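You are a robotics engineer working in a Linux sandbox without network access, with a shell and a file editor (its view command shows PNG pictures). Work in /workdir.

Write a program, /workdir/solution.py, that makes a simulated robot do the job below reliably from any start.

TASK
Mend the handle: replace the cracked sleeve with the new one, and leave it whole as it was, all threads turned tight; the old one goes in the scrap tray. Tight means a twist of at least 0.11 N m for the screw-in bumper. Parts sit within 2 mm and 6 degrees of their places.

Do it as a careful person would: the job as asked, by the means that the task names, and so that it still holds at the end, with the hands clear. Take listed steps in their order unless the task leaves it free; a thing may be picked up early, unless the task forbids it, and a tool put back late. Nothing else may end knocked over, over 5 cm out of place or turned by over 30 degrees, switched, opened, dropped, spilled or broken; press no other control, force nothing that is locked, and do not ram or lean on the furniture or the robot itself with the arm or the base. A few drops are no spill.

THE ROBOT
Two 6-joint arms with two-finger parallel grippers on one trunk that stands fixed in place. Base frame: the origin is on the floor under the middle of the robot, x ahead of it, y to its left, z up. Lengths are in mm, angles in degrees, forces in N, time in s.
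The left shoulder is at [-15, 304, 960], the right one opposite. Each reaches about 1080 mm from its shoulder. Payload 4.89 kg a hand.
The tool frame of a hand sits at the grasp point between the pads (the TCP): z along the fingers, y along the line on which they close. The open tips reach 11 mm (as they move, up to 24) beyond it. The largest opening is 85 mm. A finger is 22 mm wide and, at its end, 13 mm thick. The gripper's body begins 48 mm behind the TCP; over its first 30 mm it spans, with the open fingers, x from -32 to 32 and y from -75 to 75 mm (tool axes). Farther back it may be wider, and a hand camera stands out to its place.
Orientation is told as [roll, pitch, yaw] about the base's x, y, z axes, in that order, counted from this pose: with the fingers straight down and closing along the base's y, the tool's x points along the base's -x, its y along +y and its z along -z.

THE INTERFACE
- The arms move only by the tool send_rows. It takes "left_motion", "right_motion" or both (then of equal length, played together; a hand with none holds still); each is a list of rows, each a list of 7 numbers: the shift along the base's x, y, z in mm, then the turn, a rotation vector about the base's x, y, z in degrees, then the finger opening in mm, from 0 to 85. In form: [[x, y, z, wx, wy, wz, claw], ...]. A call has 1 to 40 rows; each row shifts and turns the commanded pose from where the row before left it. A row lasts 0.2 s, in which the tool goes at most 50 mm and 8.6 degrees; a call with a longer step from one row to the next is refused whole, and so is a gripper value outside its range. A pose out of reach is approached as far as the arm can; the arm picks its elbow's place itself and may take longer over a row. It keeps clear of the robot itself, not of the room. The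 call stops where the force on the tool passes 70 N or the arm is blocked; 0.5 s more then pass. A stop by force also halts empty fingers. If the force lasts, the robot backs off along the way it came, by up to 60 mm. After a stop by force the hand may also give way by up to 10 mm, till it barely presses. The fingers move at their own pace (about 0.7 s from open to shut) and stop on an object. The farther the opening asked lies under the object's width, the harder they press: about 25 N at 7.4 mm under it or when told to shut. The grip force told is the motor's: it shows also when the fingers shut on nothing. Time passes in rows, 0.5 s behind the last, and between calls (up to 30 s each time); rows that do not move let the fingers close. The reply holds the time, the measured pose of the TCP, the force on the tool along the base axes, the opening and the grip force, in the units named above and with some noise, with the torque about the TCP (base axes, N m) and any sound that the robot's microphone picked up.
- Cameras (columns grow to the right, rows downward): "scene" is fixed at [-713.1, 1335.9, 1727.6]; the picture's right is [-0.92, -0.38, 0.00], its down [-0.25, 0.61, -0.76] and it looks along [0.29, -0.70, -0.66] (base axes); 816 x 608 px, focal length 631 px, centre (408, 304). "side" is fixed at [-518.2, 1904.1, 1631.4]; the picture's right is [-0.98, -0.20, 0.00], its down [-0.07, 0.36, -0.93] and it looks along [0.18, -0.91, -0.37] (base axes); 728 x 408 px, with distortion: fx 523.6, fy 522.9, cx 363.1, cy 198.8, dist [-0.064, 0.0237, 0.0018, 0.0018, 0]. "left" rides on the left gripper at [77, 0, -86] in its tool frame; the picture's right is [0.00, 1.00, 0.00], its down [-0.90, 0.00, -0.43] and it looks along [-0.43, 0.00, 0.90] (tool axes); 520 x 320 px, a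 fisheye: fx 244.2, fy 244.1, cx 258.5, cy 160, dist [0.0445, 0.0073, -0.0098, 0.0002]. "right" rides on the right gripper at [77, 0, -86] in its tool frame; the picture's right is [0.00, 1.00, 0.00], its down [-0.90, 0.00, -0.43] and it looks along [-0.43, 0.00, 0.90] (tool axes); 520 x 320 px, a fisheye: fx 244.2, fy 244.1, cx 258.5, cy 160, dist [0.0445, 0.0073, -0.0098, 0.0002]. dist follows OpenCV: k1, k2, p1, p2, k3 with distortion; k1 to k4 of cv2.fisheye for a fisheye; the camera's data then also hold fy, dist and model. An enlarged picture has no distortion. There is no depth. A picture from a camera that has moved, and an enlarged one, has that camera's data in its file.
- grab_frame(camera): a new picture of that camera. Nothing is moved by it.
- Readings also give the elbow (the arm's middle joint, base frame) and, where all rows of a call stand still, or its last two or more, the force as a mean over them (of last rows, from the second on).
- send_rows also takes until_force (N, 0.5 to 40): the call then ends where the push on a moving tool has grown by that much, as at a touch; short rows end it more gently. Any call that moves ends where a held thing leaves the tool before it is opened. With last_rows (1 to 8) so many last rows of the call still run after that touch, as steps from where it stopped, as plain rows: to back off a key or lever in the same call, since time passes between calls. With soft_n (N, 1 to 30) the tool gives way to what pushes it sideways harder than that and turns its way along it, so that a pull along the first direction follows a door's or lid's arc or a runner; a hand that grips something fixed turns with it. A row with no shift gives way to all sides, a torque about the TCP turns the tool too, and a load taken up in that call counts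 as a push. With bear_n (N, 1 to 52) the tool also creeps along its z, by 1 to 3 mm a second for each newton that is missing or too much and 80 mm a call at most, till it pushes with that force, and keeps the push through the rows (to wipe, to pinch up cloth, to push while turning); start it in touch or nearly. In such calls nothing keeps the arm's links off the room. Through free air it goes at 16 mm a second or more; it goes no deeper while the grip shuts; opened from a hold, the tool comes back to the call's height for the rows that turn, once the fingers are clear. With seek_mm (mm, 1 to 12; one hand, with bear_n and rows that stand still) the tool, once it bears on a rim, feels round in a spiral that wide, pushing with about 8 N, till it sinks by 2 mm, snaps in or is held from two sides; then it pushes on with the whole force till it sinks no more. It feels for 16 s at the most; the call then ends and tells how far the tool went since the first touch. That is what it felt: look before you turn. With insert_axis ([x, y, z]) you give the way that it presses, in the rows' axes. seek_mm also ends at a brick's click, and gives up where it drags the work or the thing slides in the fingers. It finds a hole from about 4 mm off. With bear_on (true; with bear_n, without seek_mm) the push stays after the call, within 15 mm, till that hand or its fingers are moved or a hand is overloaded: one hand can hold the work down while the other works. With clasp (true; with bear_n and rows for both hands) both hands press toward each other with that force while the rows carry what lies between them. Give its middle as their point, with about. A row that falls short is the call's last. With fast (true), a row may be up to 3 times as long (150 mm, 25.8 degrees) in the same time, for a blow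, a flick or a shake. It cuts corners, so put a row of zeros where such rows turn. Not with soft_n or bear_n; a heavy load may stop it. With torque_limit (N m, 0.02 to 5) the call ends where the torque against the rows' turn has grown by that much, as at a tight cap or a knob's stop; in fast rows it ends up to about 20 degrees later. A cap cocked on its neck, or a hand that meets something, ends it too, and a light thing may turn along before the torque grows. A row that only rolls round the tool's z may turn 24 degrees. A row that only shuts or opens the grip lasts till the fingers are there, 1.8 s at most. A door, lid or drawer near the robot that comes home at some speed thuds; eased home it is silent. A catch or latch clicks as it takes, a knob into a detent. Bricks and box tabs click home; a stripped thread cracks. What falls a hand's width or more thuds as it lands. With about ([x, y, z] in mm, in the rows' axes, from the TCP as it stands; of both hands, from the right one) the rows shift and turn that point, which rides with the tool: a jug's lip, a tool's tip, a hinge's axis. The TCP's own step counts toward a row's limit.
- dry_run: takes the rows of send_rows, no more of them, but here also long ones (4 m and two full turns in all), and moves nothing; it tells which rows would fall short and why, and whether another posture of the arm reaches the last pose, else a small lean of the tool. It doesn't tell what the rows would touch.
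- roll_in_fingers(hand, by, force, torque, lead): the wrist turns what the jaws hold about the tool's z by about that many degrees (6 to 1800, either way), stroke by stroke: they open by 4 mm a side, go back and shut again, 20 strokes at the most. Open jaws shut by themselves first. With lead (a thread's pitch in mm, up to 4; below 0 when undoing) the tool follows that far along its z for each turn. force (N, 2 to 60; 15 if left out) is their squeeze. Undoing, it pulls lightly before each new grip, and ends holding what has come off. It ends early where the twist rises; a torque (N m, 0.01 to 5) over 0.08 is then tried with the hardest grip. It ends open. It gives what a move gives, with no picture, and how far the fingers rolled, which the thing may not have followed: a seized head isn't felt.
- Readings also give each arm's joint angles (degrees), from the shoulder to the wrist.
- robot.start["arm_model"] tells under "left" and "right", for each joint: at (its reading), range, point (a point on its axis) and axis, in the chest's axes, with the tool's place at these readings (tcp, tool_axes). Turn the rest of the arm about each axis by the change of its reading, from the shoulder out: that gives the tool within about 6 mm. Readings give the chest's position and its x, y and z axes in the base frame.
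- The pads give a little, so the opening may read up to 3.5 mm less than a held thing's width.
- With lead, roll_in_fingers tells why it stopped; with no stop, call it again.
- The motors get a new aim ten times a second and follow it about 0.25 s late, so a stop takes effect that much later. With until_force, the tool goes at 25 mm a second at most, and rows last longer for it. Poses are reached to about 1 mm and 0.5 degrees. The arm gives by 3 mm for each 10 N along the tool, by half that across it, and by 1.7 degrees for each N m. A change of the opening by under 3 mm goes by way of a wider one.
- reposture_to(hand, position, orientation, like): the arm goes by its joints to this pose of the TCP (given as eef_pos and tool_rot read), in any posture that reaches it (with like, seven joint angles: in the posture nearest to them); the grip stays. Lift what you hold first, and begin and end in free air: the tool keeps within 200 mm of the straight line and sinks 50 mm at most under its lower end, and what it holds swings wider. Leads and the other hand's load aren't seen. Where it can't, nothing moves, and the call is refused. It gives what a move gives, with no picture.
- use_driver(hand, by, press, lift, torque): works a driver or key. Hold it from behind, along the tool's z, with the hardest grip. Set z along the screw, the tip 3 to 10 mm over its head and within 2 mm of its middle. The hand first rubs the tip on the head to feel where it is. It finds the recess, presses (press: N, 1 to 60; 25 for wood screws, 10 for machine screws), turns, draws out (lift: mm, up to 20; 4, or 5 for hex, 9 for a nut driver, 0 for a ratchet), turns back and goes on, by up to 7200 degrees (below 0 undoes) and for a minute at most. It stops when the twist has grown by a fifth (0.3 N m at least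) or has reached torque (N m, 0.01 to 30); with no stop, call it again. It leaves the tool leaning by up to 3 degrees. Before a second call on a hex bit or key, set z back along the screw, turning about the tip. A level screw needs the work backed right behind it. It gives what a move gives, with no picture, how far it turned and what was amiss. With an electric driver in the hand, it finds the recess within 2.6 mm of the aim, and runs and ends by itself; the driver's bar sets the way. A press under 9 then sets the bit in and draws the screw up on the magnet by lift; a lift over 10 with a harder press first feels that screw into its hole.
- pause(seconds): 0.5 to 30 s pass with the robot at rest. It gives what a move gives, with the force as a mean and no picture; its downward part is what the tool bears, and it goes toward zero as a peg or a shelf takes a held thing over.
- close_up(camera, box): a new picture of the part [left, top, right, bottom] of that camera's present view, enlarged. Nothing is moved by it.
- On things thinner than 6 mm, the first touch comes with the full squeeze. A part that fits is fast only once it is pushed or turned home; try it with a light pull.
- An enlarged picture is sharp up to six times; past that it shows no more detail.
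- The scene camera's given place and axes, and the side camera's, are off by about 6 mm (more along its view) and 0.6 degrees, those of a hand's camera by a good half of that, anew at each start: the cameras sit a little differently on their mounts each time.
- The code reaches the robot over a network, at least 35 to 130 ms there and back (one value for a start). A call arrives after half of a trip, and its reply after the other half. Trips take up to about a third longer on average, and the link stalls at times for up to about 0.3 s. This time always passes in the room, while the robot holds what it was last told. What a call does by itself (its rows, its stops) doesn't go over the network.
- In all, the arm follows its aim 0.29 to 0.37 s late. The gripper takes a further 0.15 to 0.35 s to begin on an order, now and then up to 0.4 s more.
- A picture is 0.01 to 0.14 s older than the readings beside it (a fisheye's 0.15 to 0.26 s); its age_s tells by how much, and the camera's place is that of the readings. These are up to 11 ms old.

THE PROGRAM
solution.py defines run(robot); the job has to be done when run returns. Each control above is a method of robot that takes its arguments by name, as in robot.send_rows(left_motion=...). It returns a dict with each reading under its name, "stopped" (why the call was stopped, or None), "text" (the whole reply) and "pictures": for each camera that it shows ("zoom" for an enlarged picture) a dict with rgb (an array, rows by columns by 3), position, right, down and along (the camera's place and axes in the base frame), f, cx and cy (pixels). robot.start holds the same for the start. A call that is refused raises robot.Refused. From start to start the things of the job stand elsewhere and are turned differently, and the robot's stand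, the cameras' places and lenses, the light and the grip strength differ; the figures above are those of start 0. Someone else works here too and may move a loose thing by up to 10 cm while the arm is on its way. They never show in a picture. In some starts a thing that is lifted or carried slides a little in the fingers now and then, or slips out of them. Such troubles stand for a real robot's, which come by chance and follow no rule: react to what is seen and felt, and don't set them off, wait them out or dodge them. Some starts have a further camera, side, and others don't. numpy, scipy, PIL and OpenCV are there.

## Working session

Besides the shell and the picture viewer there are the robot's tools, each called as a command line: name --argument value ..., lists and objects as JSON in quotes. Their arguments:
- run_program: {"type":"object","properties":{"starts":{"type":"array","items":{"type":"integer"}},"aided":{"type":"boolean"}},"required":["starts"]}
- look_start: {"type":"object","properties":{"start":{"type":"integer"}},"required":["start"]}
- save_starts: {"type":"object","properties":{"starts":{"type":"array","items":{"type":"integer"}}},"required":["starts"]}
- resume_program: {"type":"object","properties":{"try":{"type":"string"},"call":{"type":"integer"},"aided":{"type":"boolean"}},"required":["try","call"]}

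Start 0 reads:
clock: 0.0
left_eef_pos: [474.0, -9.2, 1100.8]
left_tool_rot: [0.1, 0.1, -0.1]
left_contact_force: [-0.5, -0.2, 2.2]
left_wrist_torque: [0.0, 0.0, 0.01]
left_finger_gap: 85.3
left_grip_force: 0.0
left_joint angles: [33.1, 12.3, 0.0, 82.3, 94.7, 90.0, 33.1]
left_elbow: [133.3, 367.2, 1374.2]
right_eef_pos: [332.5, -336.8, 1121.0]
right_tool_rot: [-0.1, -0.1, 0.0]
right_contact_force: [0.8, 0.9, 0.3]
right_wrist_torque: [-0.01, -0.02, 0.0]
right_finger_gap: 85.3
right_grip_force: 0.0
right_joint angles: [-11.1, -33.8, 0.0, 116.5, 82.8, 90.0, -11.1]
right_elbow: [-168.9, -368.7, 1314.3]
chest position: [0.8, 1.1, 959.6]
chest axes: [[1.0, 0.0, 0.0], [0.0, 1.0, 0.0], [0.0, 0.0, 1.0]]
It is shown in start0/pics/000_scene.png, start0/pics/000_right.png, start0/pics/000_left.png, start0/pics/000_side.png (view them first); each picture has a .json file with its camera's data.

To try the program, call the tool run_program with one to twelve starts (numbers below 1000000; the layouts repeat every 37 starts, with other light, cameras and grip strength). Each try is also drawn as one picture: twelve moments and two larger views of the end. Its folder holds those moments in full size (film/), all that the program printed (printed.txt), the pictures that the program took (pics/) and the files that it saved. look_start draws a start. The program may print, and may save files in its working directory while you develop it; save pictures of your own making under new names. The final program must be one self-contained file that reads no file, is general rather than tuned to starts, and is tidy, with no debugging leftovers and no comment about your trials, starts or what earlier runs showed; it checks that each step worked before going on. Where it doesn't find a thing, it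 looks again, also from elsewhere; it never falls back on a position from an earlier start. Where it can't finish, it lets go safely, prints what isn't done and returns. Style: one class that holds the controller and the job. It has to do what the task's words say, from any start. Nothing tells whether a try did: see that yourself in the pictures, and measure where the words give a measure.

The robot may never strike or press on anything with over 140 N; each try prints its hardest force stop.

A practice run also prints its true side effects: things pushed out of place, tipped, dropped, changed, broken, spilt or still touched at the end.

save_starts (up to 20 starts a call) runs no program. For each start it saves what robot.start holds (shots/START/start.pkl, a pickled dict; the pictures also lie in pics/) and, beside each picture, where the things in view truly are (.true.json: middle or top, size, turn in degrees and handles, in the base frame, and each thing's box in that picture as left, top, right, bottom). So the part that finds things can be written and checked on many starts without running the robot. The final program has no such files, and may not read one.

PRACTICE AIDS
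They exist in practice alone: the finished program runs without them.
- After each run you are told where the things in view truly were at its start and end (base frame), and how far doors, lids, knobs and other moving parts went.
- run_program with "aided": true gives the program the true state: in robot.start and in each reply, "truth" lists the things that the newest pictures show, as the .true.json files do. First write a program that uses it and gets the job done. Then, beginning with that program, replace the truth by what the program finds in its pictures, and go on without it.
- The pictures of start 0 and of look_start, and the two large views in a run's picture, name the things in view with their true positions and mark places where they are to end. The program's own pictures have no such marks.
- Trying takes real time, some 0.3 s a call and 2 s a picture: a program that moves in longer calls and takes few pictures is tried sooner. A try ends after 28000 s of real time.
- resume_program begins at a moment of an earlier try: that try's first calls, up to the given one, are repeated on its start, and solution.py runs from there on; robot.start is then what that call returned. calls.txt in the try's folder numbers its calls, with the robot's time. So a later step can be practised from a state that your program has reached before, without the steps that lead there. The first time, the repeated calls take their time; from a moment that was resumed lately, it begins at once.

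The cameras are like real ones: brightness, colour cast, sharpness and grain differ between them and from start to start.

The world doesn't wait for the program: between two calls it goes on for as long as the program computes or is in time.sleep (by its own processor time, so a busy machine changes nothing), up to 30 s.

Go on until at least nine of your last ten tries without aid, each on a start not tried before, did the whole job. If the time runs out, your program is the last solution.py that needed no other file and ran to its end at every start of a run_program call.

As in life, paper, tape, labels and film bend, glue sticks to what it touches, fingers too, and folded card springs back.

```bash
cd /workdir; ls -laR . | head -50; nproc; free -g; python3 -V; pip list 2>/dev/null
```

```text
.:
total 16
drwxr-xr-x  4 agent agent 4096 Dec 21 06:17 .
drwxr-xr-x 22 root  root  4096 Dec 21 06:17 ..
drwxr-xr-x  2 agent agent 4096 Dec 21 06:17 pics
drwxr-xr-x  3 agent agent 4096 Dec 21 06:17 start0

./pics:
total 8
drwxr-xr-x 2 agent agent 4096 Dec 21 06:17 .
drwxr-xr-x 4 agent agent 4096 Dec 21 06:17 ..

./start0:
total 12
drwxr-xr-x 3 agent agent 4096 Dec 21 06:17 .
drwxr-xr-x 4 agent agent 4096 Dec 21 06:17 ..
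drwxr-xr-x 2 agent agent 4096 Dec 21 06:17 pics

./start0/pics:
total 1560
drwxr-xr-x 2 agent agent   4096 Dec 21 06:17 .
drwxr-xr-x 3 agent agent   4096 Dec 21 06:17 ..
-rw-r--r-- 1 agent agent    271 Jan  1  1970 000_left.json
-rw-r--r-- 1 agent agent 224816 Jan  1  1970 000_left.png
-rw-r--r-- 1 agent agent    272 Jan  1  1970 000_right.json
-rw-r--r-- 1 agent agent 217959 Jan  1  1970 000_right.png
-rw-r--r-- 1 agent agent    199 Jan  1  1970 000_scene.json
-rw-r--r-- 1 agent agent 716175 Jan  1  1970 000_scene.png
-rw-r--r-- 1 agent agent    275 Jan  1  1970 000_side.json
-rw-r--r-- 1 agent agent 408710 Jan  1  1970 000_side.png
2
               total        used        free      shared  buff/cache   available
Mem:               3           0           3           0           0           3
Swap:              0           0           0
Python 3.13.15
```

View /workdir/start0/pics/000_scene.png

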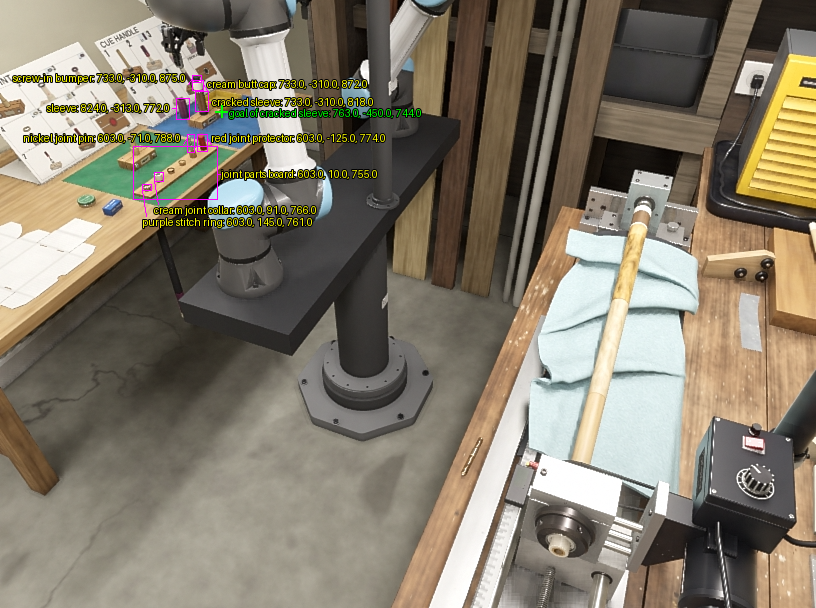

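View /workdir/start0/pics/000_right.png

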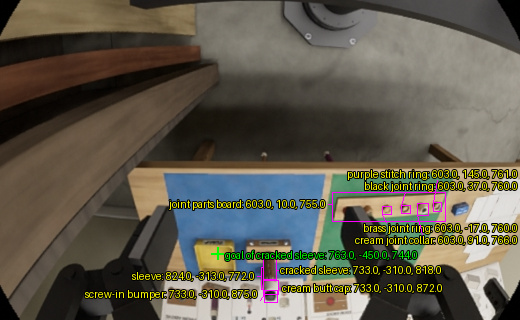

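View /workdir/start0/pics/000_left.png

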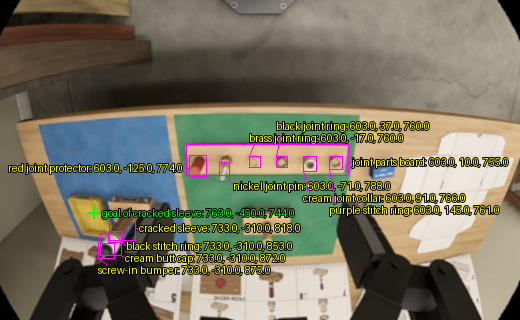

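View /workdir/start0/pics/000_side.png

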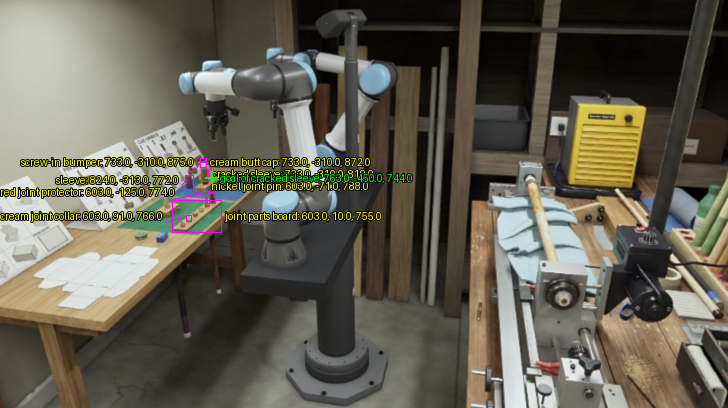

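save_starts --starts '[0,1,2,3,4,5,6,7,8,9,10,11,12,13,14,15,16,17,18,19]'

```text
shots/0: start.pkl, pics/000_scene.true.json, pics/000_right.true.json, pics/000_left.true.json, pics/000_side.true.json
shots/1: start.pkl, pics/000_scene.true.json, pics/000_right.true.json, pics/000_left.true.json, pics/000_side.true.json
shots/2: start.pkl, pics/000_scene.true.json, pics/000_right.true.json, pics/000_left.true.json, pics/000_side.true.json
shots/3: start.pkl, pics/000_scene.true.json, pics/000_right.true.json, pics/000_left.true.json, pics/000_side.true.json
shots/4: start.pkl, pics/000_scene.true.json, pics/000_right.true.json, pics/000_left.true.json, pics/000_side.true.json
shots/5: start.pkl, pics/000_scene.true.json, pics/000_right.true.json, pics/000_left.true.json, pics/000_side.true.json
shots/6: start.pkl, pics/000_scene.true.json, pics/000_right.true.json, pics/000_left.true.json, pics/000_side.true.json
shots/7: start.pkl, pics/000_scene.true.json, pics/000_right.true.json, pics/000_left.true.json, pics/000_side.true.json
shots/8: start.pkl, pics/000_scene.true.json, pics/000_right.true.json, pics/000_left.true.json, pics/000_side.true.json
shots/9: start.pkl, pics/000_scene.true.json, pics/000_right.true.json, pics/000_left.true.json, pics/000_side.true.json
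shots/10: start.pkl, pics/000_scene.true.json, pics/000_right.true.json, pics/000_left.true.json, pics/000_side.true.json
shots/11: start.pkl, pics/000_scene.true.json, pics/000_right.true.json, pics/000_left.true.json, pics/000_side.true.json
shots/12: start.pkl, pics/000_scene.true.json, pics/000_right.true.json, pics/000_left.true.json, pics/000_side.true.json
shots/13: start.pkl, pics/000_scene.true.json, pics/000_right.true.json, pics/000_left.true.json, pics/000_side.true.json
shots/14: start.pkl, pics/000_scene.true.json, pics/000_right.true.json, pics/000_left.true.json, pics/000_side.true.json
shots/15: start.pkl, pics/000_scene.true.json, pics/000_right.true.json, pics/000_left.true.json, pics/000_side.true.json
shots/16: start.pkl, pics/000_scene.true.json, pics/000_right.true.json, pics/000_left.true.json, pics/000_side.true.json
shots/17: start.pkl, pics/000_scene.true.json, pics/000_right.true.json, pics/000_left.true.json, pics/000_side.true.json
shots/18: start.pkl, pics/000_scene.true.json, pics/000_right.true.json, pics/000_left.true.json, pics/000_side.true.json
shots/19: start.pkl, pics/000_scene.true.json, pics/000_right.true.json, pics/000_left.true.json, pics/000_side.true.json
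```

```bash
cd /workdir; cat start0/pics/*.json; python3 -c "
import numpy, scipy, cv2, PIL; print(numpy.__version__, scipy.__version__, cv2.__version__, PIL.__version__)"; python3 -c "import matplotlib" ; python3 -c "import torch"; python3 -c "import sklearn"; which gcc g++
```

```text
{"position": [397.0, -10.0, 1187.4], "right": [0.0009, 1.0, -0.0013], "down": [0.9022, -0.0003, 0.4314], "along": [0.4314, -0.0016, -0.9022], "f": 244.2, "cx": 258.5, "cy": 160.0, "fy": 244.1, "dist": [0.0445, 0.0073, -0.0098, 0.0002], "model": "fisheye", "age_s": 0.208}{"position": [257.7, -337.5, 1206.2], "right": [-0.0004, 1.0, -0.0011], "down": [0.9026, 0.0008, 0.4304], "along": [0.4304, -0.0008, -0.9026], "f": 244.2, "cx": 258.5, "cy": 160.0, "fy": 244.1, "dist": [0.0445, 0.0073, -0.0098, 0.0002], "model": "fisheye", "age_s": 0.193}{"position": [-713.1, 1335.9, 1727.6], "right": [-0.9248, -0.3805, 0.0], "down": [-0.2493, 0.6058, -0.7555], "along": [0.2875, -0.6987, -0.6551], "f": 631.1, "cx": 408.0, "cy": 304.0, "age_s": 0.092}{"position": [-518.2, 1904.1, 1631.4], "right": [-0.9801, -0.1987, 0.0], "down": [-0.0729, 0.3597, -0.9302], "along": [0.1849, -0.9117, -0.367], "f": 523.6, "cx": 363.1, "cy": 198.8, "fy": 522.9, "dist": [-0.064, 0.0237, 0.0018, 0.0018, 0], "model": "radial", "age_s": 0.116}2.3.5 1.16.1 4.12.0 12.3.0Traceback (most recent call last):
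  File "<string>", line 1, in <module>
    import matplotlib
ModuleNotFoundError: No module named 'matplotlib'
Traceback (most recent call last):
  File "<string>", line 1, in <module>
    import torch
ModuleNotFoundError: No module named 'torch'
Traceback (most recent call last):
  File "<string>", line 1, in <module>
    import sklearn
ModuleNotFoundError: No module named 'sklearn'
which: no gcc in (/usr/local/sbin:/usr/local/bin:/usr/sbin:/usr/bin:/sbin:/bin)
which: no g++ in (/usr/local/sbin:/usr/local/bin:/usr/sbin:/usr/bin:/sbin:/bin)
```

```bash
cd /workdir; ls shots/0 shots/0/pics; for c in scene left right side; do cat shots/0/pics/000_$c.true.json; echo; done; python3 -c "
import pickle
d=pickle.load(open('shots/0/start.pkl','rb'))
for k,v in d.items():
    if k!='pictures': print(k,':',v)
print({k:list(v) for k,v in d['pictures'].items()})
"
```

```text
shots/0:
pics
start.pkl

shots/0/pics:
000_left.json
000_left.png
000_left.true.json
000_right.json
000_right.png
000_right.true.json
000_scene.json
000_scene.png
000_scene.true.json
000_side.json
000_side.png
000_side.true.json
{"time_s": 0.0, "things": [{"name": "sleeve", "centre": [824.0, -313.0, 772.0], "size": [31.0, 31.0, 64.0], "yaw": -81.0, "tilt": 0, "foot_top_z": [740.0, 804.0], "box": [176, 98, 189, 119]}, {"name": "black stitch ring", "centre": [733.0, -310.0, 853.0], "size": [31.0, 31.0, 6.0], "yaw": -90.0, "tilt": 0, "foot_top_z": [850.0, 856.0]}, {"name": "cream butt cap", "centre": [733.0, -310.0, 872.0], "size": [31.0, 31.0, 25.0], "yaw": -90.0, "tilt": 0, "foot_top_z": [860.0, 885.0], "box": [192, 80, 203, 90]}, {"name": "screw-in bumper", "centre": [733.0, -310.0, 875.0], "size": [26.0, 26.0, 52.0], "yaw": -90.0, "tilt": 0, "foot_top_z": [849.0, 900.0], "box": [192, 75, 201, 82]}, {"name":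 "cracked sleeve", "centre": [733.0, -310.0, 818.0], "size": [31.0, 31.0, 64.0], "yaw": -90.0, "tilt": 0, "foot_top_z": [786.0, 850.0], "box": [195, 91, 208, 111]}, {"name": "scrap tray", "top": [763.0, -450.0, 744.0], "size": [94.0, 114.0], "yaw": -90.0}, {"name": "nickel joint pin", "centre": [603.0, -71.0, 788.0], "size": [9.0, 9.0, 76.0], "yaw": -90.0, "tilt": 0, "foot_top_z": [750.0, 826.0], "box": [187, 134, 194, 152]}, {"name": "brass joint ring", "centre": [603.0, -17.0, 760.0], "size": [23.0, 23.0, 4.0], "yaw": -90.0, "tilt": 0, "foot_top_z": [758.0, 762.0]}, {"name": "black joint ring", "centre": [603.0, 37.0, 760.0], "size": [23.0, 23.0, 4.0], "yaw": -90.0, "tilt": 0, "foot_top_z": [758.0, 762.0]}, {"name": "red joint protector", "centre": [603.0, -125.0, 774.0], "size": [22.0, 22.0, 48.0], "yaw": -90.0, "tilt": 0, "foot_top_z": [750.0, 798.0], "box": [197, 134, 207, 151]}, {"name": "cream joint collar", "centre": [603.0, 91.0, 766.0], "size": [23.0, 23.0, 16.0], "yaw": -90.0, "tilt": 0, "foot_top_z": [758.0, 774.0], "box": [154, 172, 163, 181]}, {"name": "joint parts board", "centre": [603.0, 10.0, 755.0], "size": [324.0, 64.0, 30.0], "yaw": -90.0, "tilt": 0, "foot_top_z": [740.0, 770.0], "box": [133, 146, 217, 199]}, {"name": "purple stitch ring", "centre": [603.0, 145.0, 761.0], "size": [23.0, 23.0, 6.0], "yaw": -90.0, "tilt": 0, "foot_top_z": [758.0, 764.0], "box": [142, 184, 151, 190]}]}
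{"time_s": 0.0, "things": [{"name": "sleeve", "centre": [824.0, -313.0, 772.0], "size": [31.0, 31.0, 64.0], "yaw": -81.0, "tilt": 0, "foot_top_z": [740.0, 804.0]}, {"name": "black stitch ring", "centre": [733.0, -310.0, 853.0], "size": [31.0, 31.0, 6.0], "yaw": -90.0, "tilt": 0, "foot_top_z": [850.0, 856.0], "box": [108, 231, 122, 242]}, {"name": "cream butt cap", "centre": [733.0, -310.0, 872.0], "size": [31.0, 31.0, 25.0], "yaw": -90.0, "tilt": 0, "foot_top_z": [860.0, 885.0], "box": [100, 233, 121, 255]}, {"name": "screw-in bumper", "centre": [733.0, -310.0, 875.0], "size": [26.0, 26.0, 52.0], "yaw": -90.0, "tilt": 0, "foot_top_z": [849.0, 900.0], "box": [98, 243, 114, 258]}, {"name": "cracked sleeve", "centre": [733.0, -310.0, 818.0], "size": [31.0, 31.0, 64.0], "yaw": -90.0, "tilt": 0, "foot_top_z": [786.0, 850.0], "box": [109, 211, 135, 240]}, {"name": "scrap tray", "top": [763.0, -450.0, 744.0], "size": [94.0, 114.0], "yaw": -90.0}, {"name": "nickel joint pin", "centre": [603.0, -71.0, 788.0], "size": [9.0, 9.0, 76.0], "yaw": -90.0, "tilt": 0, "foot_top_z": [750.0, 826.0], "box": [219, 162, 229, 181]}, {"name": "brass joint ring", "centre": [603.0, -17.0, 760.0], "size": [23.0, 23.0, 4.0], "yaw": -90.0, "tilt": 0, "foot_top_z": [758.0, 762.0], "box": [249, 156, 260, 167]}, {"name": "black joint ring", "centre": [603.0, 37.0, 760.0], "size": [23.0, 23.0, 4.0], "yaw": -90.0, "tilt": 0, "foot_top_z": [758.0, 762.0], "box": [276, 156, 287, 167]}, {"name": "red joint protector", "centre": [603.0, -125.0, 774.0], "size": [22.0, 22.0, 48.0], "yaw": -90.0, "tilt": 0, "foot_top_z": [750.0, 798.0], "box": [189, 155, 206, 176]}, {"name": "cream joint collar", "centre": [603.0, 91.0, 766.0], "size": [23.0, 23.0, 16.0], "yaw": -90.0, "tilt": 0, "foot_top_z": [758.0, 774.0], "box":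 [303, 156, 316, 171]}, {"name": "joint parts board", "centre": [603.0, 10.0, 755.0], "size": [324.0, 64.0, 30.0], "yaw": -90.0, "tilt": 0, "foot_top_z": [740.0, 770.0], "box": [186, 144, 348, 175]}, {"name": "purple stitch ring", "centre": [603.0, 145.0, 761.0], "size": [23.0, 23.0, 6.0], "yaw": -90.0, "tilt": 0, "foot_top_z": [758.0, 764.0], "box": [329, 156, 342, 169]}]}
{"time_s": 0.0, "things": [{"name": "sleeve", "centre": [824.0, -313.0, 772.0], "size": [31.0, 31.0, 64.0], "yaw": -81.0, "tilt": 0, "foot_top_z": [740.0, 804.0], "box": [261, 267, 263, 289]}, {"name": "black stitch ring", "centre": [733.0, -310.0, 853.0], "size": [31.0, 31.0, 6.0], "yaw": -90.0, "tilt": 0, "foot_top_z": [850.0, 856.0]}, {"name": "cream butt cap", "centre": [733.0, -310.0, 872.0], "size": [31.0, 31.0, 25.0], "yaw": -90.0, "tilt": 0, "foot_top_z": [860.0, 885.0], "box": [263, 280, 278, 294]}, {"name": "screw-in bumper", "centre": [733.0, -310.0, 875.0], "size": [26.0, 26.0, 52.0], "yaw": -90.0, "tilt": 0, "foot_top_z": [849.0, 900.0], "box": [264, 290, 277, 302]}, {"name": "cracked sleeve", "centre": [733.0, -310.0, 818.0], "size": [31.0, 31.0, 64.0], "yaw": -90.0, "tilt": 0, "foot_top_z": [786.0, 850.0], "box": [263, 256, 276, 279]}, {"name": "scrap tray", "top": [763.0, -450.0, 744.0], "size": [94.0, 114.0], "yaw": -90.0}, {"name": "nickel joint pin", "centre": [603.0, -71.0, 788.0], "size": [9.0, 9.0, 76.0], "yaw": -90.0, "tilt": 0, "foot_top_z": [750.0, 826.0]}, {"name": "brass joint ring", "centre": [603.0, -17.0, 760.0], "size": [23.0, 23.0, 4.0], "yaw": -90.0, "tilt": 0, "foot_top_z": [758.0, 762.0], "box": [382, 206, 391, 214]}, {"name": "black joint ring", "centre": [603.0, 37.0, 760.0], "size": [23.0, 23.0, 4.0], "yaw": -90.0, "tilt": 0, "foot_top_z": [758.0, 762.0], "box": [401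, 205, 410, 213]}, {"name": "red joint protector", "centre": [603.0, -125.0, 774.0], "size": [22.0, 22.0, 48.0], "yaw": -90.0, "tilt": 0, "foot_top_z": [750.0, 798.0]}, {"name": "cream joint collar", "centre": [603.0, 91.0, 766.0], "size": [23.0, 23.0, 16.0], "yaw": -90.0, "tilt": 0, "foot_top_z": [758.0, 774.0], "box": [417, 203, 428, 215]}, {"name": "joint parts board", "centre": [603.0, 10.0, 755.0], "size": [324.0, 64.0, 30.0], "yaw": -90.0, "tilt": 0, "foot_top_z": [740.0, 770.0], "box": [332, 192, 445, 221]}, {"name": "purple stitch ring", "centre": [603.0, 145.0, 761.0], "size": [23.0, 23.0, 6.0], "yaw": -90.0, "tilt": 0, "foot_top_z": [758.0, 764.0], "box": [433, 202, 441, 211]}]}
{"time_s": 0.0, "things": [{"name": "sleeve", "centre": [824.0, -313.0, 772.0], "size": [31.0, 31.0, 64.0], "yaw": -81.0, "tilt": 0, "foot_top_z": [740.0, 804.0], "box": [185, 175, 193, 189]}, {"name": "black stitch ring", "centre": [733.0, -310.0, 853.0], "size": [31.0, 31.0, 6.0], "yaw": -90.0, "tilt": 0, "foot_top_z": [850.0, 856.0]}, {"name": "cream butt cap", "centre": [733.0, -310.0, 872.0], "size": [31.0, 31.0, 25.0], "yaw": -90.0, "tilt": 0, "foot_top_z": [860.0, 885.0], "box": [200, 161, 206, 167]}, {"name": "screw-in bumper", "centre": [733.0, -310.0, 875.0], "size": [26.0, 26.0, 52.0], "yaw": -90.0, "tilt": 0, "foot_top_z": [849.0, 900.0], "box": [200, 158, 206, 162]}, {"name": "cracked sleeve", "centre": [733.0, -310.0, 818.0], "size": [31.0, 31.0, 64.0], "yaw": -90.0, "tilt": 0, "foot_top_z": [786.0, 850.0], "box": [201, 169, 208, 181]}, {"name": "scrap tray", "top": [763.0, -450.0, 744.0], "size": [94.0, 114.0], "yaw": -90.0}, {"name": "nickel joint pin", "centre": [603.0, -71.0, 788.0], "size": [9.0, 9.0, 76.0], "yaw": -90.0, "tilt": 0, "foot_top_z": [750.0, 826.0], "box":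 [205, 191, 207, 203]}, {"name": "brass joint ring", "centre": [603.0, -17.0, 760.0], "size": [23.0, 23.0, 4.0], "yaw": -90.0, "tilt": 0, "foot_top_z": [758.0, 762.0]}, {"name": "black joint ring", "centre": [603.0, 37.0, 760.0], "size": [23.0, 23.0, 4.0], "yaw": -90.0, "tilt": 0, "foot_top_z": [758.0, 762.0]}, {"name": "red joint protector", "centre": [603.0, -125.0, 774.0], "size": [22.0, 22.0, 48.0], "yaw": -90.0, "tilt": 0, "foot_top_z": [750.0, 798.0], "box": [209, 192, 215, 203]}, {"name": "cream joint collar", "centre": [603.0, 91.0, 766.0], "size": [23.0, 23.0, 16.0], "yaw": -90.0, "tilt": 0, "foot_top_z": [758.0, 774.0], "box": [186, 215, 191, 221]}, {"name": "joint parts board", "centre": [603.0, 10.0, 755.0], "size": [324.0, 64.0, 30.0], "yaw": -90.0, "tilt": 0, "foot_top_z": [740.0, 770.0], "box": [172, 200, 221, 232]}, {"name": "purple stitch ring", "centre": [603.0, 145.0, 761.0], "size": [23.0, 23.0, 6.0], "yaw": -90.0, "tilt": 0, "foot_top_z": [758.0, 764.0]}]}
stopped : None
text : clock: 0.0
left_eef_pos: [474.0, -9.2, 1100.8]
left_tool_rot: [0.1, 0.1, -0.1]
left_contact_force: [-0.5, -0.2, 2.2]
left_wrist_torque: [0.0, 0.0, 0.01]
left_finger_gap: 85.3
left_grip_force: 0.0
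left_joint angles: [33.1, 12.3, 0.0, 82.3, 94.7, 90.0, 33.1]
left_elbow: [133.3, 367.2, 1374.2]
right_eef_pos: [332.5, -336.8, 1121.0]
right_tool_rot: [-0.1, -0.1, 0.0]
right_contact_force: [0.8, 0.9, 0.3]
right_wrist_torque: [-0.01, -0.02, 0.0]
right_finger_gap: 85.3
right_grip_force: 0.0
right_joint angles: [-11.1, -33.8, 0.0, 116.5, 82.8, 90.0, -11.1]
right_elbow: [-168.9, -368.7, 1314.3]
chest position: [0.8, 1.1, 959.6]
chest axes: [[1.0, 0.0, 0.0], [0.0, 1.0, 0.0], [0.0, 0.0, 1.0]]
clock : 0.0
left_eef_pos : [474.0, -9.2, 1100.8]
left_tool_rot : [0.1, 0.1, -0.1]
left_contact_force : [-0.5, -0.2, 2.2]
left_wrist_torque : [0.0, 0.0, 0.01]
left_finger_gap : 85.3
left_grip_force : 0.0
left_joint angles : [33.1, 12.3, 0.0, 82.3, 94.7, 90.0, 33.1]
left_elbow : [133.3, 367.2, 1374.2]
right_eef_pos : [332.5, -336.8, 1121.0]
right_tool_rot : [-0.1, -0.1, 0.0]
right_contact_force : [0.8, 0.9, 0.3]
right_wrist_torque : [-0.01, -0.02, 0.0]
right_finger_gap : 85.3
right_grip_force : 0.0
right_joint angles : [-11.1, -33.8, 0.0, 116.5, 82.8, 90.0, -11.1]
right_elbow : [-168.9, -368.7, 1314.3]
chest position : [0.8, 1.1, 959.6]
chest axes : [[1.0, 0.0, 0.0], [0.0, 1.0, 0.0], [0.0, 0.0, 1.0]]
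{'scene': ['position', 'right', 'down', 'along', 'f', 'cx', 'cy', 'age_s', 'rgb'], 'right': ['position', 'right', 'down', 'along', 'f', 'cx', 'cy', 'fy', 'dist', 'model', 'age_s', 'rgb'], 'left': ['position', 'right', 'down', 'along', 'f', 'cx', 'cy', 'fy', 'dist', 'model', 'age_s', 'rgb'], 'side': ['position', 'right', 'down', 'along', 'f', 'cx', 'cy', 'fy', 'dist', 'model', 'age_s', 'rgb']}
```

save_starts --starts '[20,21,22,23,24,25,26,27,28,29,30,31,32,33,34,35,36]'

```text
shots/20: start.pkl, pics/000_scene.true.json, pics/000_right.true.json, pics/000_left.true.json, pics/000_side.true.json
shots/21: start.pkl, pics/000_scene.true.json, pics/000_right.true.json, pics/000_left.true.json, pics/000_side.true.json
shots/22: start.pkl, pics/000_scene.true.json, pics/000_right.true.json, pics/000_left.true.json, pics/000_side.true.json
shots/23: start.pkl, pics/000_scene.true.json, pics/000_right.true.json, pics/000_left.true.json, pics/000_side.true.json
shots/24: start.pkl, pics/000_scene.true.json, pics/000_right.true.json, pics/000_left.true.json, pics/000_side.true.json
shots/25: start.pkl, pics/000_scene.true.json, pics/000_right.true.json, pics/000_left.true.json, pics/000_side.true.json
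shots/26: start.pkl, pics/000_scene.true.json, pics/000_right.true.json, pics/000_left.true.json, pics/000_side.true.json
shots/27: start.pkl, pics/000_scene.true.json, pics/000_right.true.json, pics/000_left.true.json, pics/000_side.true.json
shots/28: start.pkl, pics/000_scene.true.json, pics/000_right.true.json, pics/000_left.true.json, pics/000_side.true.json
shots/29: start.pkl, pics/000_scene.true.json, pics/000_right.true.json, pics/000_left.true.json, pics/000_side.true.json
shots/30: start.pkl, pics/000_scene.true.json, pics/000_right.true.json, pics/000_left.true.json, pics/000_side.true.json
shots/31: start.pkl, pics/000_scene.true.json, pics/000_right.true.json, pics/000_left.true.json, pics/000_side.true.json
shots/32: start.pkl, pics/000_scene.true.json, pics/000_right.true.json, pics/000_left.true.json, pics/000_side.true.json
shots/33: start.pkl, pics/000_scene.true.json, pics/000_right.true.json, pics/000_left.true.json, pics/000_side.true.json
shots/34: start.pkl, pics/000_scene.true.json, pics/000_right.true.json, pics/000_left.true.json, pics/000_side.true.json
shots/35: start.pkl, pics/000_scene.true.json, pics/000_right.true.json, pics/000_left.true.json, pics/000_side.true.json
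shots/36: start.pkl, pics/000_scene.true.json, pics/000_right.true.json, pics/000_left.true.json, pics/000_side.true.json
```

```bash
cd /workdir; cat > summ.py <<'E'
import json,glob,pickle,sys
for s in range(37):
    th={}
    for f in glob.glob(f'shots/{s}/pics/*.true.json'):
        for t in json.load(open(f))['things']: th[t['name']]=t
    d=pickle.load(open(f'shots/{s}/start.pkl','rb'))
    print('==',s,list(d['pictures']),d['left_eef_pos'],d['right_eef_pos'],d['left_tool_rot'],d['right_tool_rot'],d['chest position'])
    for n,t in th.items():
        print('   ',n,t.get('centre',t.get('top')),t['size'],t['yaw'],t.get('foot_top_z'))
E
python3 summ.py > summ.txt; head -120 summ.txt; wc summ.txt
```

```text
== 0 ['scene', 'right', 'left', 'side'] [474.0, -9.2, 1100.8] [332.5, -336.8, 1121.0] [0.1, 0.1, -0.1] [-0.1, -0.1, 0.0] [0.8, 1.1, 959.6]
    sleeve [824.0, -313.0, 772.0] [31.0, 31.0, 64.0] -81.0 [740.0, 804.0]
    black stitch ring [733.0, -310.0, 853.0] [31.0, 31.0, 6.0] -90.0 [850.0, 856.0]
    cream butt cap [733.0, -310.0, 872.0] [31.0, 31.0, 25.0] -90.0 [860.0, 885.0]
    screw-in bumper [733.0, -310.0, 875.0] [26.0, 26.0, 52.0] -90.0 [849.0, 900.0]
    cracked sleeve [733.0, -310.0, 818.0] [31.0, 31.0, 64.0] -90.0 [786.0, 850.0]
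    scrap tray [763.0, -450.0, 744.0] [94.0, 114.0] -90.0 None
    nickel joint pin [603.0, -71.0, 788.0] [9.0, 9.0, 76.0] -90.0 [750.0, 826.0]
    brass joint ring [603.0, -17.0, 760.0] [23.0, 23.0, 4.0] -90.0 [758.0, 762.0]
    black joint ring [603.0, 37.0, 760.0] [23.0, 23.0, 4.0] -90.0 [758.0, 762.0]
    red joint protector [603.0, -125.0, 774.0] [22.0, 22.0, 48.0] -90.0 [750.0, 798.0]
    cream joint collar [603.0, 91.0, 766.0] [23.0, 23.0, 16.0] -90.0 [758.0, 774.0]
    joint parts board [603.0, 10.0, 755.0] [324.0, 64.0, 30.0] -90.0 [740.0, 770.0]
    purple stitch ring [603.0, 145.0, 761.0] [23.0, 23.0, 6.0] -90.0 [758.0, 764.0]
== 1 ['scene', 'right', 'left', 'side'] [502.2, 400.3, 1180.6] [472.9, -24.8, 1137.6] [0.1, 0.0, 0.0] [-0.1, -0.1, 0.1] [0.5, 0.4, 959.6]
    sleeve [852.0, 138.0, 772.0] [31.0, 31.0, 64.0] -81.0 [740.0, 804.0]
    cream butt cap [844.0, 264.0, 872.0] [31.0, 31.0, 25.0] -45.0 [860.0, 885.0]
    screw-in bumper [844.0, 264.0, 875.0] [26.0, 26.0, 52.0] -45.0 [849.0, 900.0]
    cracked sleeve [844.0, 264.0, 818.0] [31.0, 31.0, 64.0] -45.0 [786.0, 850.0]
    scrap tray [964.0, 186.0, 744.0] [94.0, 114.0] -45.0 None
    nickel joint pin [583.0, 341.0, 788.0] [9.0, 9.0, 76.0] -45.0 [750.0, 826.0]
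    cream joint collar [468.0, 455.0, 766.0] [23.0, 23.0, 16.0] -45.0 [758.0, 774.0]
    black joint ring [506.0, 417.0, 760.0] [23.0, 23.0, 4.0] -45.0 [758.0, 762.0]
    brass joint ring [544.0, 379.0, 760.0] [23.0, 23.0, 4.0] -45.0 [758.0, 762.0]
    red joint protector [621.0, 303.0, 774.0] [22.0, 22.0, 48.0] -45.0 [750.0, 798.0]
    joint parts board [525.0, 398.0, 755.0] [324.0, 64.0, 30.0] -45.0 [740.0, 770.0]
    purple stitch ring [430.0, 494.0, 761.0] [23.0, 23.0, 6.0] -45.0 [758.0, 764.0]
== 2 ['scene', 'right', 'left', 'side'] [387.2, -26.2, 1184.0] [401.8, -391.6, 1163.9] [0.0, -0.1, -0.1] [0.1, 0.0, -0.1] [-0.3, 0.7, 960.3]
    sleeve [926.0, -356.0, 772.0] [31.0, 31.0, 64.0] 112.0 [740.0, 804.0]
    cream butt cap [783.0, -310.0, 872.0] [31.0, 31.0, 25.0] -90.0 [860.0, 885.0]
    screw-in bumper [783.0, -310.0, 875.0] [26.0, 26.0, 52.0] -90.0 [849.0, 900.0]
    cracked sleeve [783.0, -310.0, 818.0] [31.0, 31.0, 64.0] -90.0 [786.0, 850.0]
    scrap tray [697.0, -398.0, 744.0] [94.0, 114.0] -50.0 None
== 3 ['scene', 'right', 'left', 'side'] [560.2, 571.4, 1104.8] [558.9, 44.7, 1077.8] [-0.1, 0.0, -0.1] [0.0, 0.0, 0.0] [0.4, 0.3, 959.8]
    sleeve [981.0, 225.0, 772.0] [31.0, 31.0, 64.0] -177.0 [740.0, 804.0]
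    black stitch ring [808.0, 370.0, 853.0] [31.0, 31.0, 6.0] -45.0 [850.0, 856.0]
    red trim ring [808.0, 370.0, 858.0] [31.0, 31.0, 4.0] -45.0 [856.0, 860.0]
    cream butt cap [808.0, 370.0, 872.0] [31.0, 31.0, 25.0] -45.0 [860.0, 885.0]
    screw-in bumper [808.0, 370.0, 875.0] [26.0, 26.0, 52.0] -45.0 [849.0, 900.0]
    cracked sleeve [808.0, 370.0, 818.0] [31.0, 31.0, 64.0] -45.0 [786.0, 850.0]
    scrap tray [734.0, 211.0, 754.0] [100.0, 120.0, 28.0] -133.0 [740.0, 768.0]
    nickel joint pin [547.0, 447.0, 788.0] [9.0, 9.0, 76.0] -45.0 [750.0, 826.0]
    brass joint ring [509.0, 485.0, 760.0] [23.0, 23.0, 4.0] -45.0 [758.0, 762.0]
    black joint ring [471.0, 523.0, 760.0] [23.0, 23.0, 4.0] -45.0 [758.0, 762.0]
    cream joint collar [433.0, 561.0, 766.0] [23.0, 23.0, 16.0] -45.0 [758.0, 774.0]
    red joint protector [585.0, 409.0, 774.0] [22.0, 22.0, 48.0] -45.0 [750.0, 798.0]
    joint parts board [490.0, 504.0, 755.0] [324.0, 64.0, 30.0] -45.0 [740.0, 770.0]
    purple stitch ring [395.0, 600.0, 761.0] [23.0, 23.0, 6.0] -45.0 [758.0, 764.0]
    pin joint leaflet [772.0, 807.0, 873.0] [420.0, 193.0, 265.0] -45.0 [740.0, 1005.0]
== 4 ['scene', 'right', 'left', 'side'] [526.2, 493.9, 1120.0] [474.7, 11.3, 1098.3] [0.1, 0.0, 0.0] [0.1, 0.0, -0.1] [-0.1, -0.6, 959.6]
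    sleeve [906.0, 279.0, 772.0] [31.0, 31.0, 64.0] 79.0 [740.0, 804.0]
    cream butt cap [808.0, 299.0, 872.0] [31.0, 31.0, 25.0] -45.0 [860.0, 885.0]
    screw-in bumper [808.0, 299.0, 875.0] [26.0, 26.0, 52.0] -45.0 [849.0, 900.0]
    cracked sleeve [808.0, 299.0, 818.0] [31.0, 31.0, 64.0] -45.0 [786.0, 850.0]
    scrap tray [701.0, 194.0, 744.0] [94.0, 114.0] 134.0 None
    nickel joint pin [547.0, 376.0, 788.0] [9.0, 9.0, 76.0] -45.0 [750.0, 826.0]
    cream joint collar [433.0, 491.0, 766.0] [23.0, 23.0, 16.0] -45.0 [758.0, 774.0]
    black joint ring [471.0, 453.0, 760.0] [23.0, 23.0, 4.0] -45.0 [758.0, 762.0]
    brass joint ring [509.0, 414.0, 760.0] [23.0, 23.0, 4.0] -45.0 [758.0, 762.0]
    joint parts board [490.0, 433.0, 755.0] [324.0, 64.0, 30.0] -45.0 [740.0, 770.0]
    red joint protector [585.0, 338.0, 774.0] [22.0, 22.0, 48.0] -45.0 [750.0, 798.0]
    purple stitch ring [395.0, 529.0, 761.0] [23.0, 23.0, 6.0] -45.0 [758.0, 764.0]
    blue chalk box [331.0, 628.0, 751.0] [52.0, 27.0, 23.0] -37.0 [740.0, 763.0]
    green tip tin [398.0, 695.0, 748.0] [48.0, 48.0, 17.0] -51.0 [740.0, 757.0]
== 5 ['scene', 'right', 'left', 'side'] [587.6, 523.6, 1098.4] [474.7, -18.6, 1126.6] [0.0, 0.0, 0.0] [0.0, 0.2, 0.0] [-0.8, 0.7, 960.2]
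    sleeve [665.0, 317.0, 772.0] [31.0, 31.0, 64.0] -169.0 [740.0, 804.0]
    black stitch ring [773.0, 334.0, 853.0] [31.0, 31.0, 6.0] -45.0 [850.0, 856.0]
    cream butt cap [773.0, 334.0, 872.0] [31.0, 31.0, 25.0] -45.0 [860.0, 885.0]
    screw-in bumper [773.0, 334.0, 875.0] [26.0, 26.0, 52.0] -45.0 [849.0, 900.0]
    cracked sleeve [773.0, 334.0, 818.0] [31.0, 31.0, 64.0] -45.0 [786.0, 850.0]
    scrap tray [809.0, 146.0, 744.0] [94.0, 114.0] 122.0 None
    nickel joint pin [512.0, 412.0, 788.0] [9.0, 9.0, 76.0] -45.0 [750.0, 826.0]
    red joint protector [550.0, 373.0, 774.0] [22.0, 22.0, 48.0] -45.0 [750.0, 798.0]
    brass joint ring [474.0, 450.0, 760.0] [23.0, 23.0, 4.0] -45.0 [758.0, 762.0]
    black joint ring [436.0, 488.0, 760.0] [23.0, 23.0, 4.0] -45.0 [758.0, 762.0]
    joint parts board [455.0, 469.0, 755.0] [324.0, 64.0, 30.0] -45.0 [740.0, 770.0]
    cream joint collar [397.0, 526.0, 766.0] [23.0, 23.0, 16.0] -45.0 [758.0, 774.0]
    pin joint leaflet [737.0, 772.0, 873.0] [420.0, 193.0, 265.0] -45.0 [740.0, 1005.0]
    purple stitch ring [359.0, 564.0, 761.0] [23.0, 23.0, 6.0] -45.0 [758.0, 764.0]
== 6 ['scene', 'right', 'left', 'side'] [473.3, -41.4, 1161.2] [390.0, -401.6, 1142.1] [-0.1, 0.0, 0.0] [0.0, 0.0, -0.1] [-0.3, 0.9, 960.1]
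    sleeve [638.0, -435.0, 772.0] [31.0, 31.0, 64.0] -123.0 [740.0, 804.0]
    cream butt cap [733.0, -360.0, 872.0] [31.0, 31.0, 25.0] -90.0 [860.0, 885.0]
    screw-in bumper [733.0, -360.0, 875.0] [26.0, 26.0, 52.0] -90.0 [849.0, 900.0]
    cracked sleeve [733.0, -360.0, 818.0] [31.0, 31.0, 64.0] -90.0 [786.0, 850.0]
    scrap tray [763.0, -500.0, 744.0] [94.0, 114.0] -90.0 None
    nickel joint pin [603.0, -121.0, 788.0] [9.0, 9.0, 76.0] -90.0 [750.0, 826.0]
    brass joint ring [603.0, -67.0, 760.0] [23.0, 23.0, 4.0] -90.0 [758.0, 762.0]
    black joint ring [603.0, -13.0, 760.0] [23.0, 23.0, 4.0] -90.0 [758.0, 762.0]
    cream joint collar [603.0, 41.0, 766.0] [23.0, 23.0, 16.0] -90.0 [758.0, 774.0]
    red joint protector [603.0, -175.0, 774.0] [22.0, 22.0, 48.0] -90.0 [750.0, 798.0]
    joint parts board [603.0, -40.0, 755.0] [324.0, 64.0, 30.0] -90.0 [740.0, 770.0]
    purple stitch ring [603.0, 95.0, 761.0] [23.0, 23.0, 6.0] -90.0 [758.0, 764.0]
== 7 ['scene', 'right', 'left', 'side'] [526.4, 496.1, 1148.4] [473.8, -23.1, 1169.6] [0.0, 0.0, 0.0] [-0.1, 0.0, 0.0] [0.2, -0.4, 960.7]
    sleeve [1045.0, 297.0, 772.0] [31.0, 31.0, 64.0] 123.0 [740.0, 804.0]
    cream butt cap [879.0, 299.0, 872.0] [31.0, 31.0, 25.0] -45.0 [860.0, 885.0]
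    screw-in bumper [879.0, 299.0, 875.0] [26.0, 26.0, 52.0] -45.0 [849.0, 900.0]
    cracked sleeve [879.0, 299.0, 818.0] [31.0, 31.0, 64.0] -45.0 [786.0, 850.0]
    scrap tray [882.0, 76.0, 744.0] [94.0, 114.0] 120.0 None
    cream joint collar [503.0, 491.0, 766.0] [23.0, 23.0, 16.0] -45.0 [758.0, 774.0]
    black joint ring [542.0, 453.0, 760.0] [23.0, 23.0, 4.0] -45.0 [758.0, 762.0]
    nickel joint pin [618.0, 376.0, 788.0] [9.0, 9.0, 76.0] -45.0 [750.0, 826.0]
    purple stitch ring [465.0, 529.0, 761.0] [23.0, 23.0, 6.0] -45.0 [758.0, 764.0]
    brass joint ring [580.0, 414.0, 760.0] [23.0, 23.0, 4.0] -45.0 [758.0, 762.0]
    joint parts board [561.0, 433.0, 755.0] [324.0, 64.0, 30.0] -45.0 [740.0, 770.0]
    red joint protector [656.0, 338.0, 774.0] [22.0, 22.0, 48.0] -45.0 [750.0, 798.0]
    blue chalk box [402.0, 628.0, 751.0] [52.0, 27.0, 23.0] -37.0 [740.0, 763.0]
== 8 ['scene', 'right', 'left', 'side'] [592.2, 483.9, 1093.0] [473.0, -42.6, 1140.1] [0.0, 0.0, 0.1] [0.0, -0.1, 0.0] [-1.2, 0.7, 960.1]
    sleeve [757.0, 273.0, 772.0] [31.0, 31.0, 64.0] 63.0 [740.0, 804.0]
    cream butt cap [879.0, 299.0, 872.0] [31.0, 31.0, 25.0] -45.0 [860.0, 885.0]
    screw-in bumper [879.0, 299.0, 875.0] [26.0, 26.0, 52.0] -45.0 [849.0, 900.0]
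    cracked sleeve [879.0, 299.0, 818.0] [31.0, 31.0, 64.0] -45.0 [786.0, 850.0]
    scrap tray [924.0, 128.0, 744.0] [94.0, 114.0] -164.0 None
    nickel joint pin [618.0, 376.0, 788.0] [9.0, 9.0, 76.0] -45.0 [750.0, 826.0]
    black joint ring [542.0, 453.0, 760.0] [23.0, 23.0, 4.0] -45.0 [758.0, 762.0]
    cream joint collar [503.0, 491.0, 766.0] [23.0, 23.0, 16.0] -45.0 [758.0, 774.0]
    brass joint ring [580.0, 414.0, 760.0] [23.0, 23.0, 4.0] -45.0 [758.0, 762.0]
    joint parts board [561.0, 433.0, 755.0] [324.0, 64.0, 30.0] -45.0 [740.0, 770.0]
    red joint protector [656.0, 338.0, 774.0] [22.0, 22.0, 48.0] -45.0 [750.0, 798.0]
    purple stitch ring [465.0, 529.0, 761.0] [23.0, 23.0, 6.0] -45.0 [758.0, 764.0]
    blue chalk box [402.0, 628.0, 751.0] [52.0, 27.0, 23.0] -37.0 [740.0, 763.0]
  522  6344 44278 summ.txt
```

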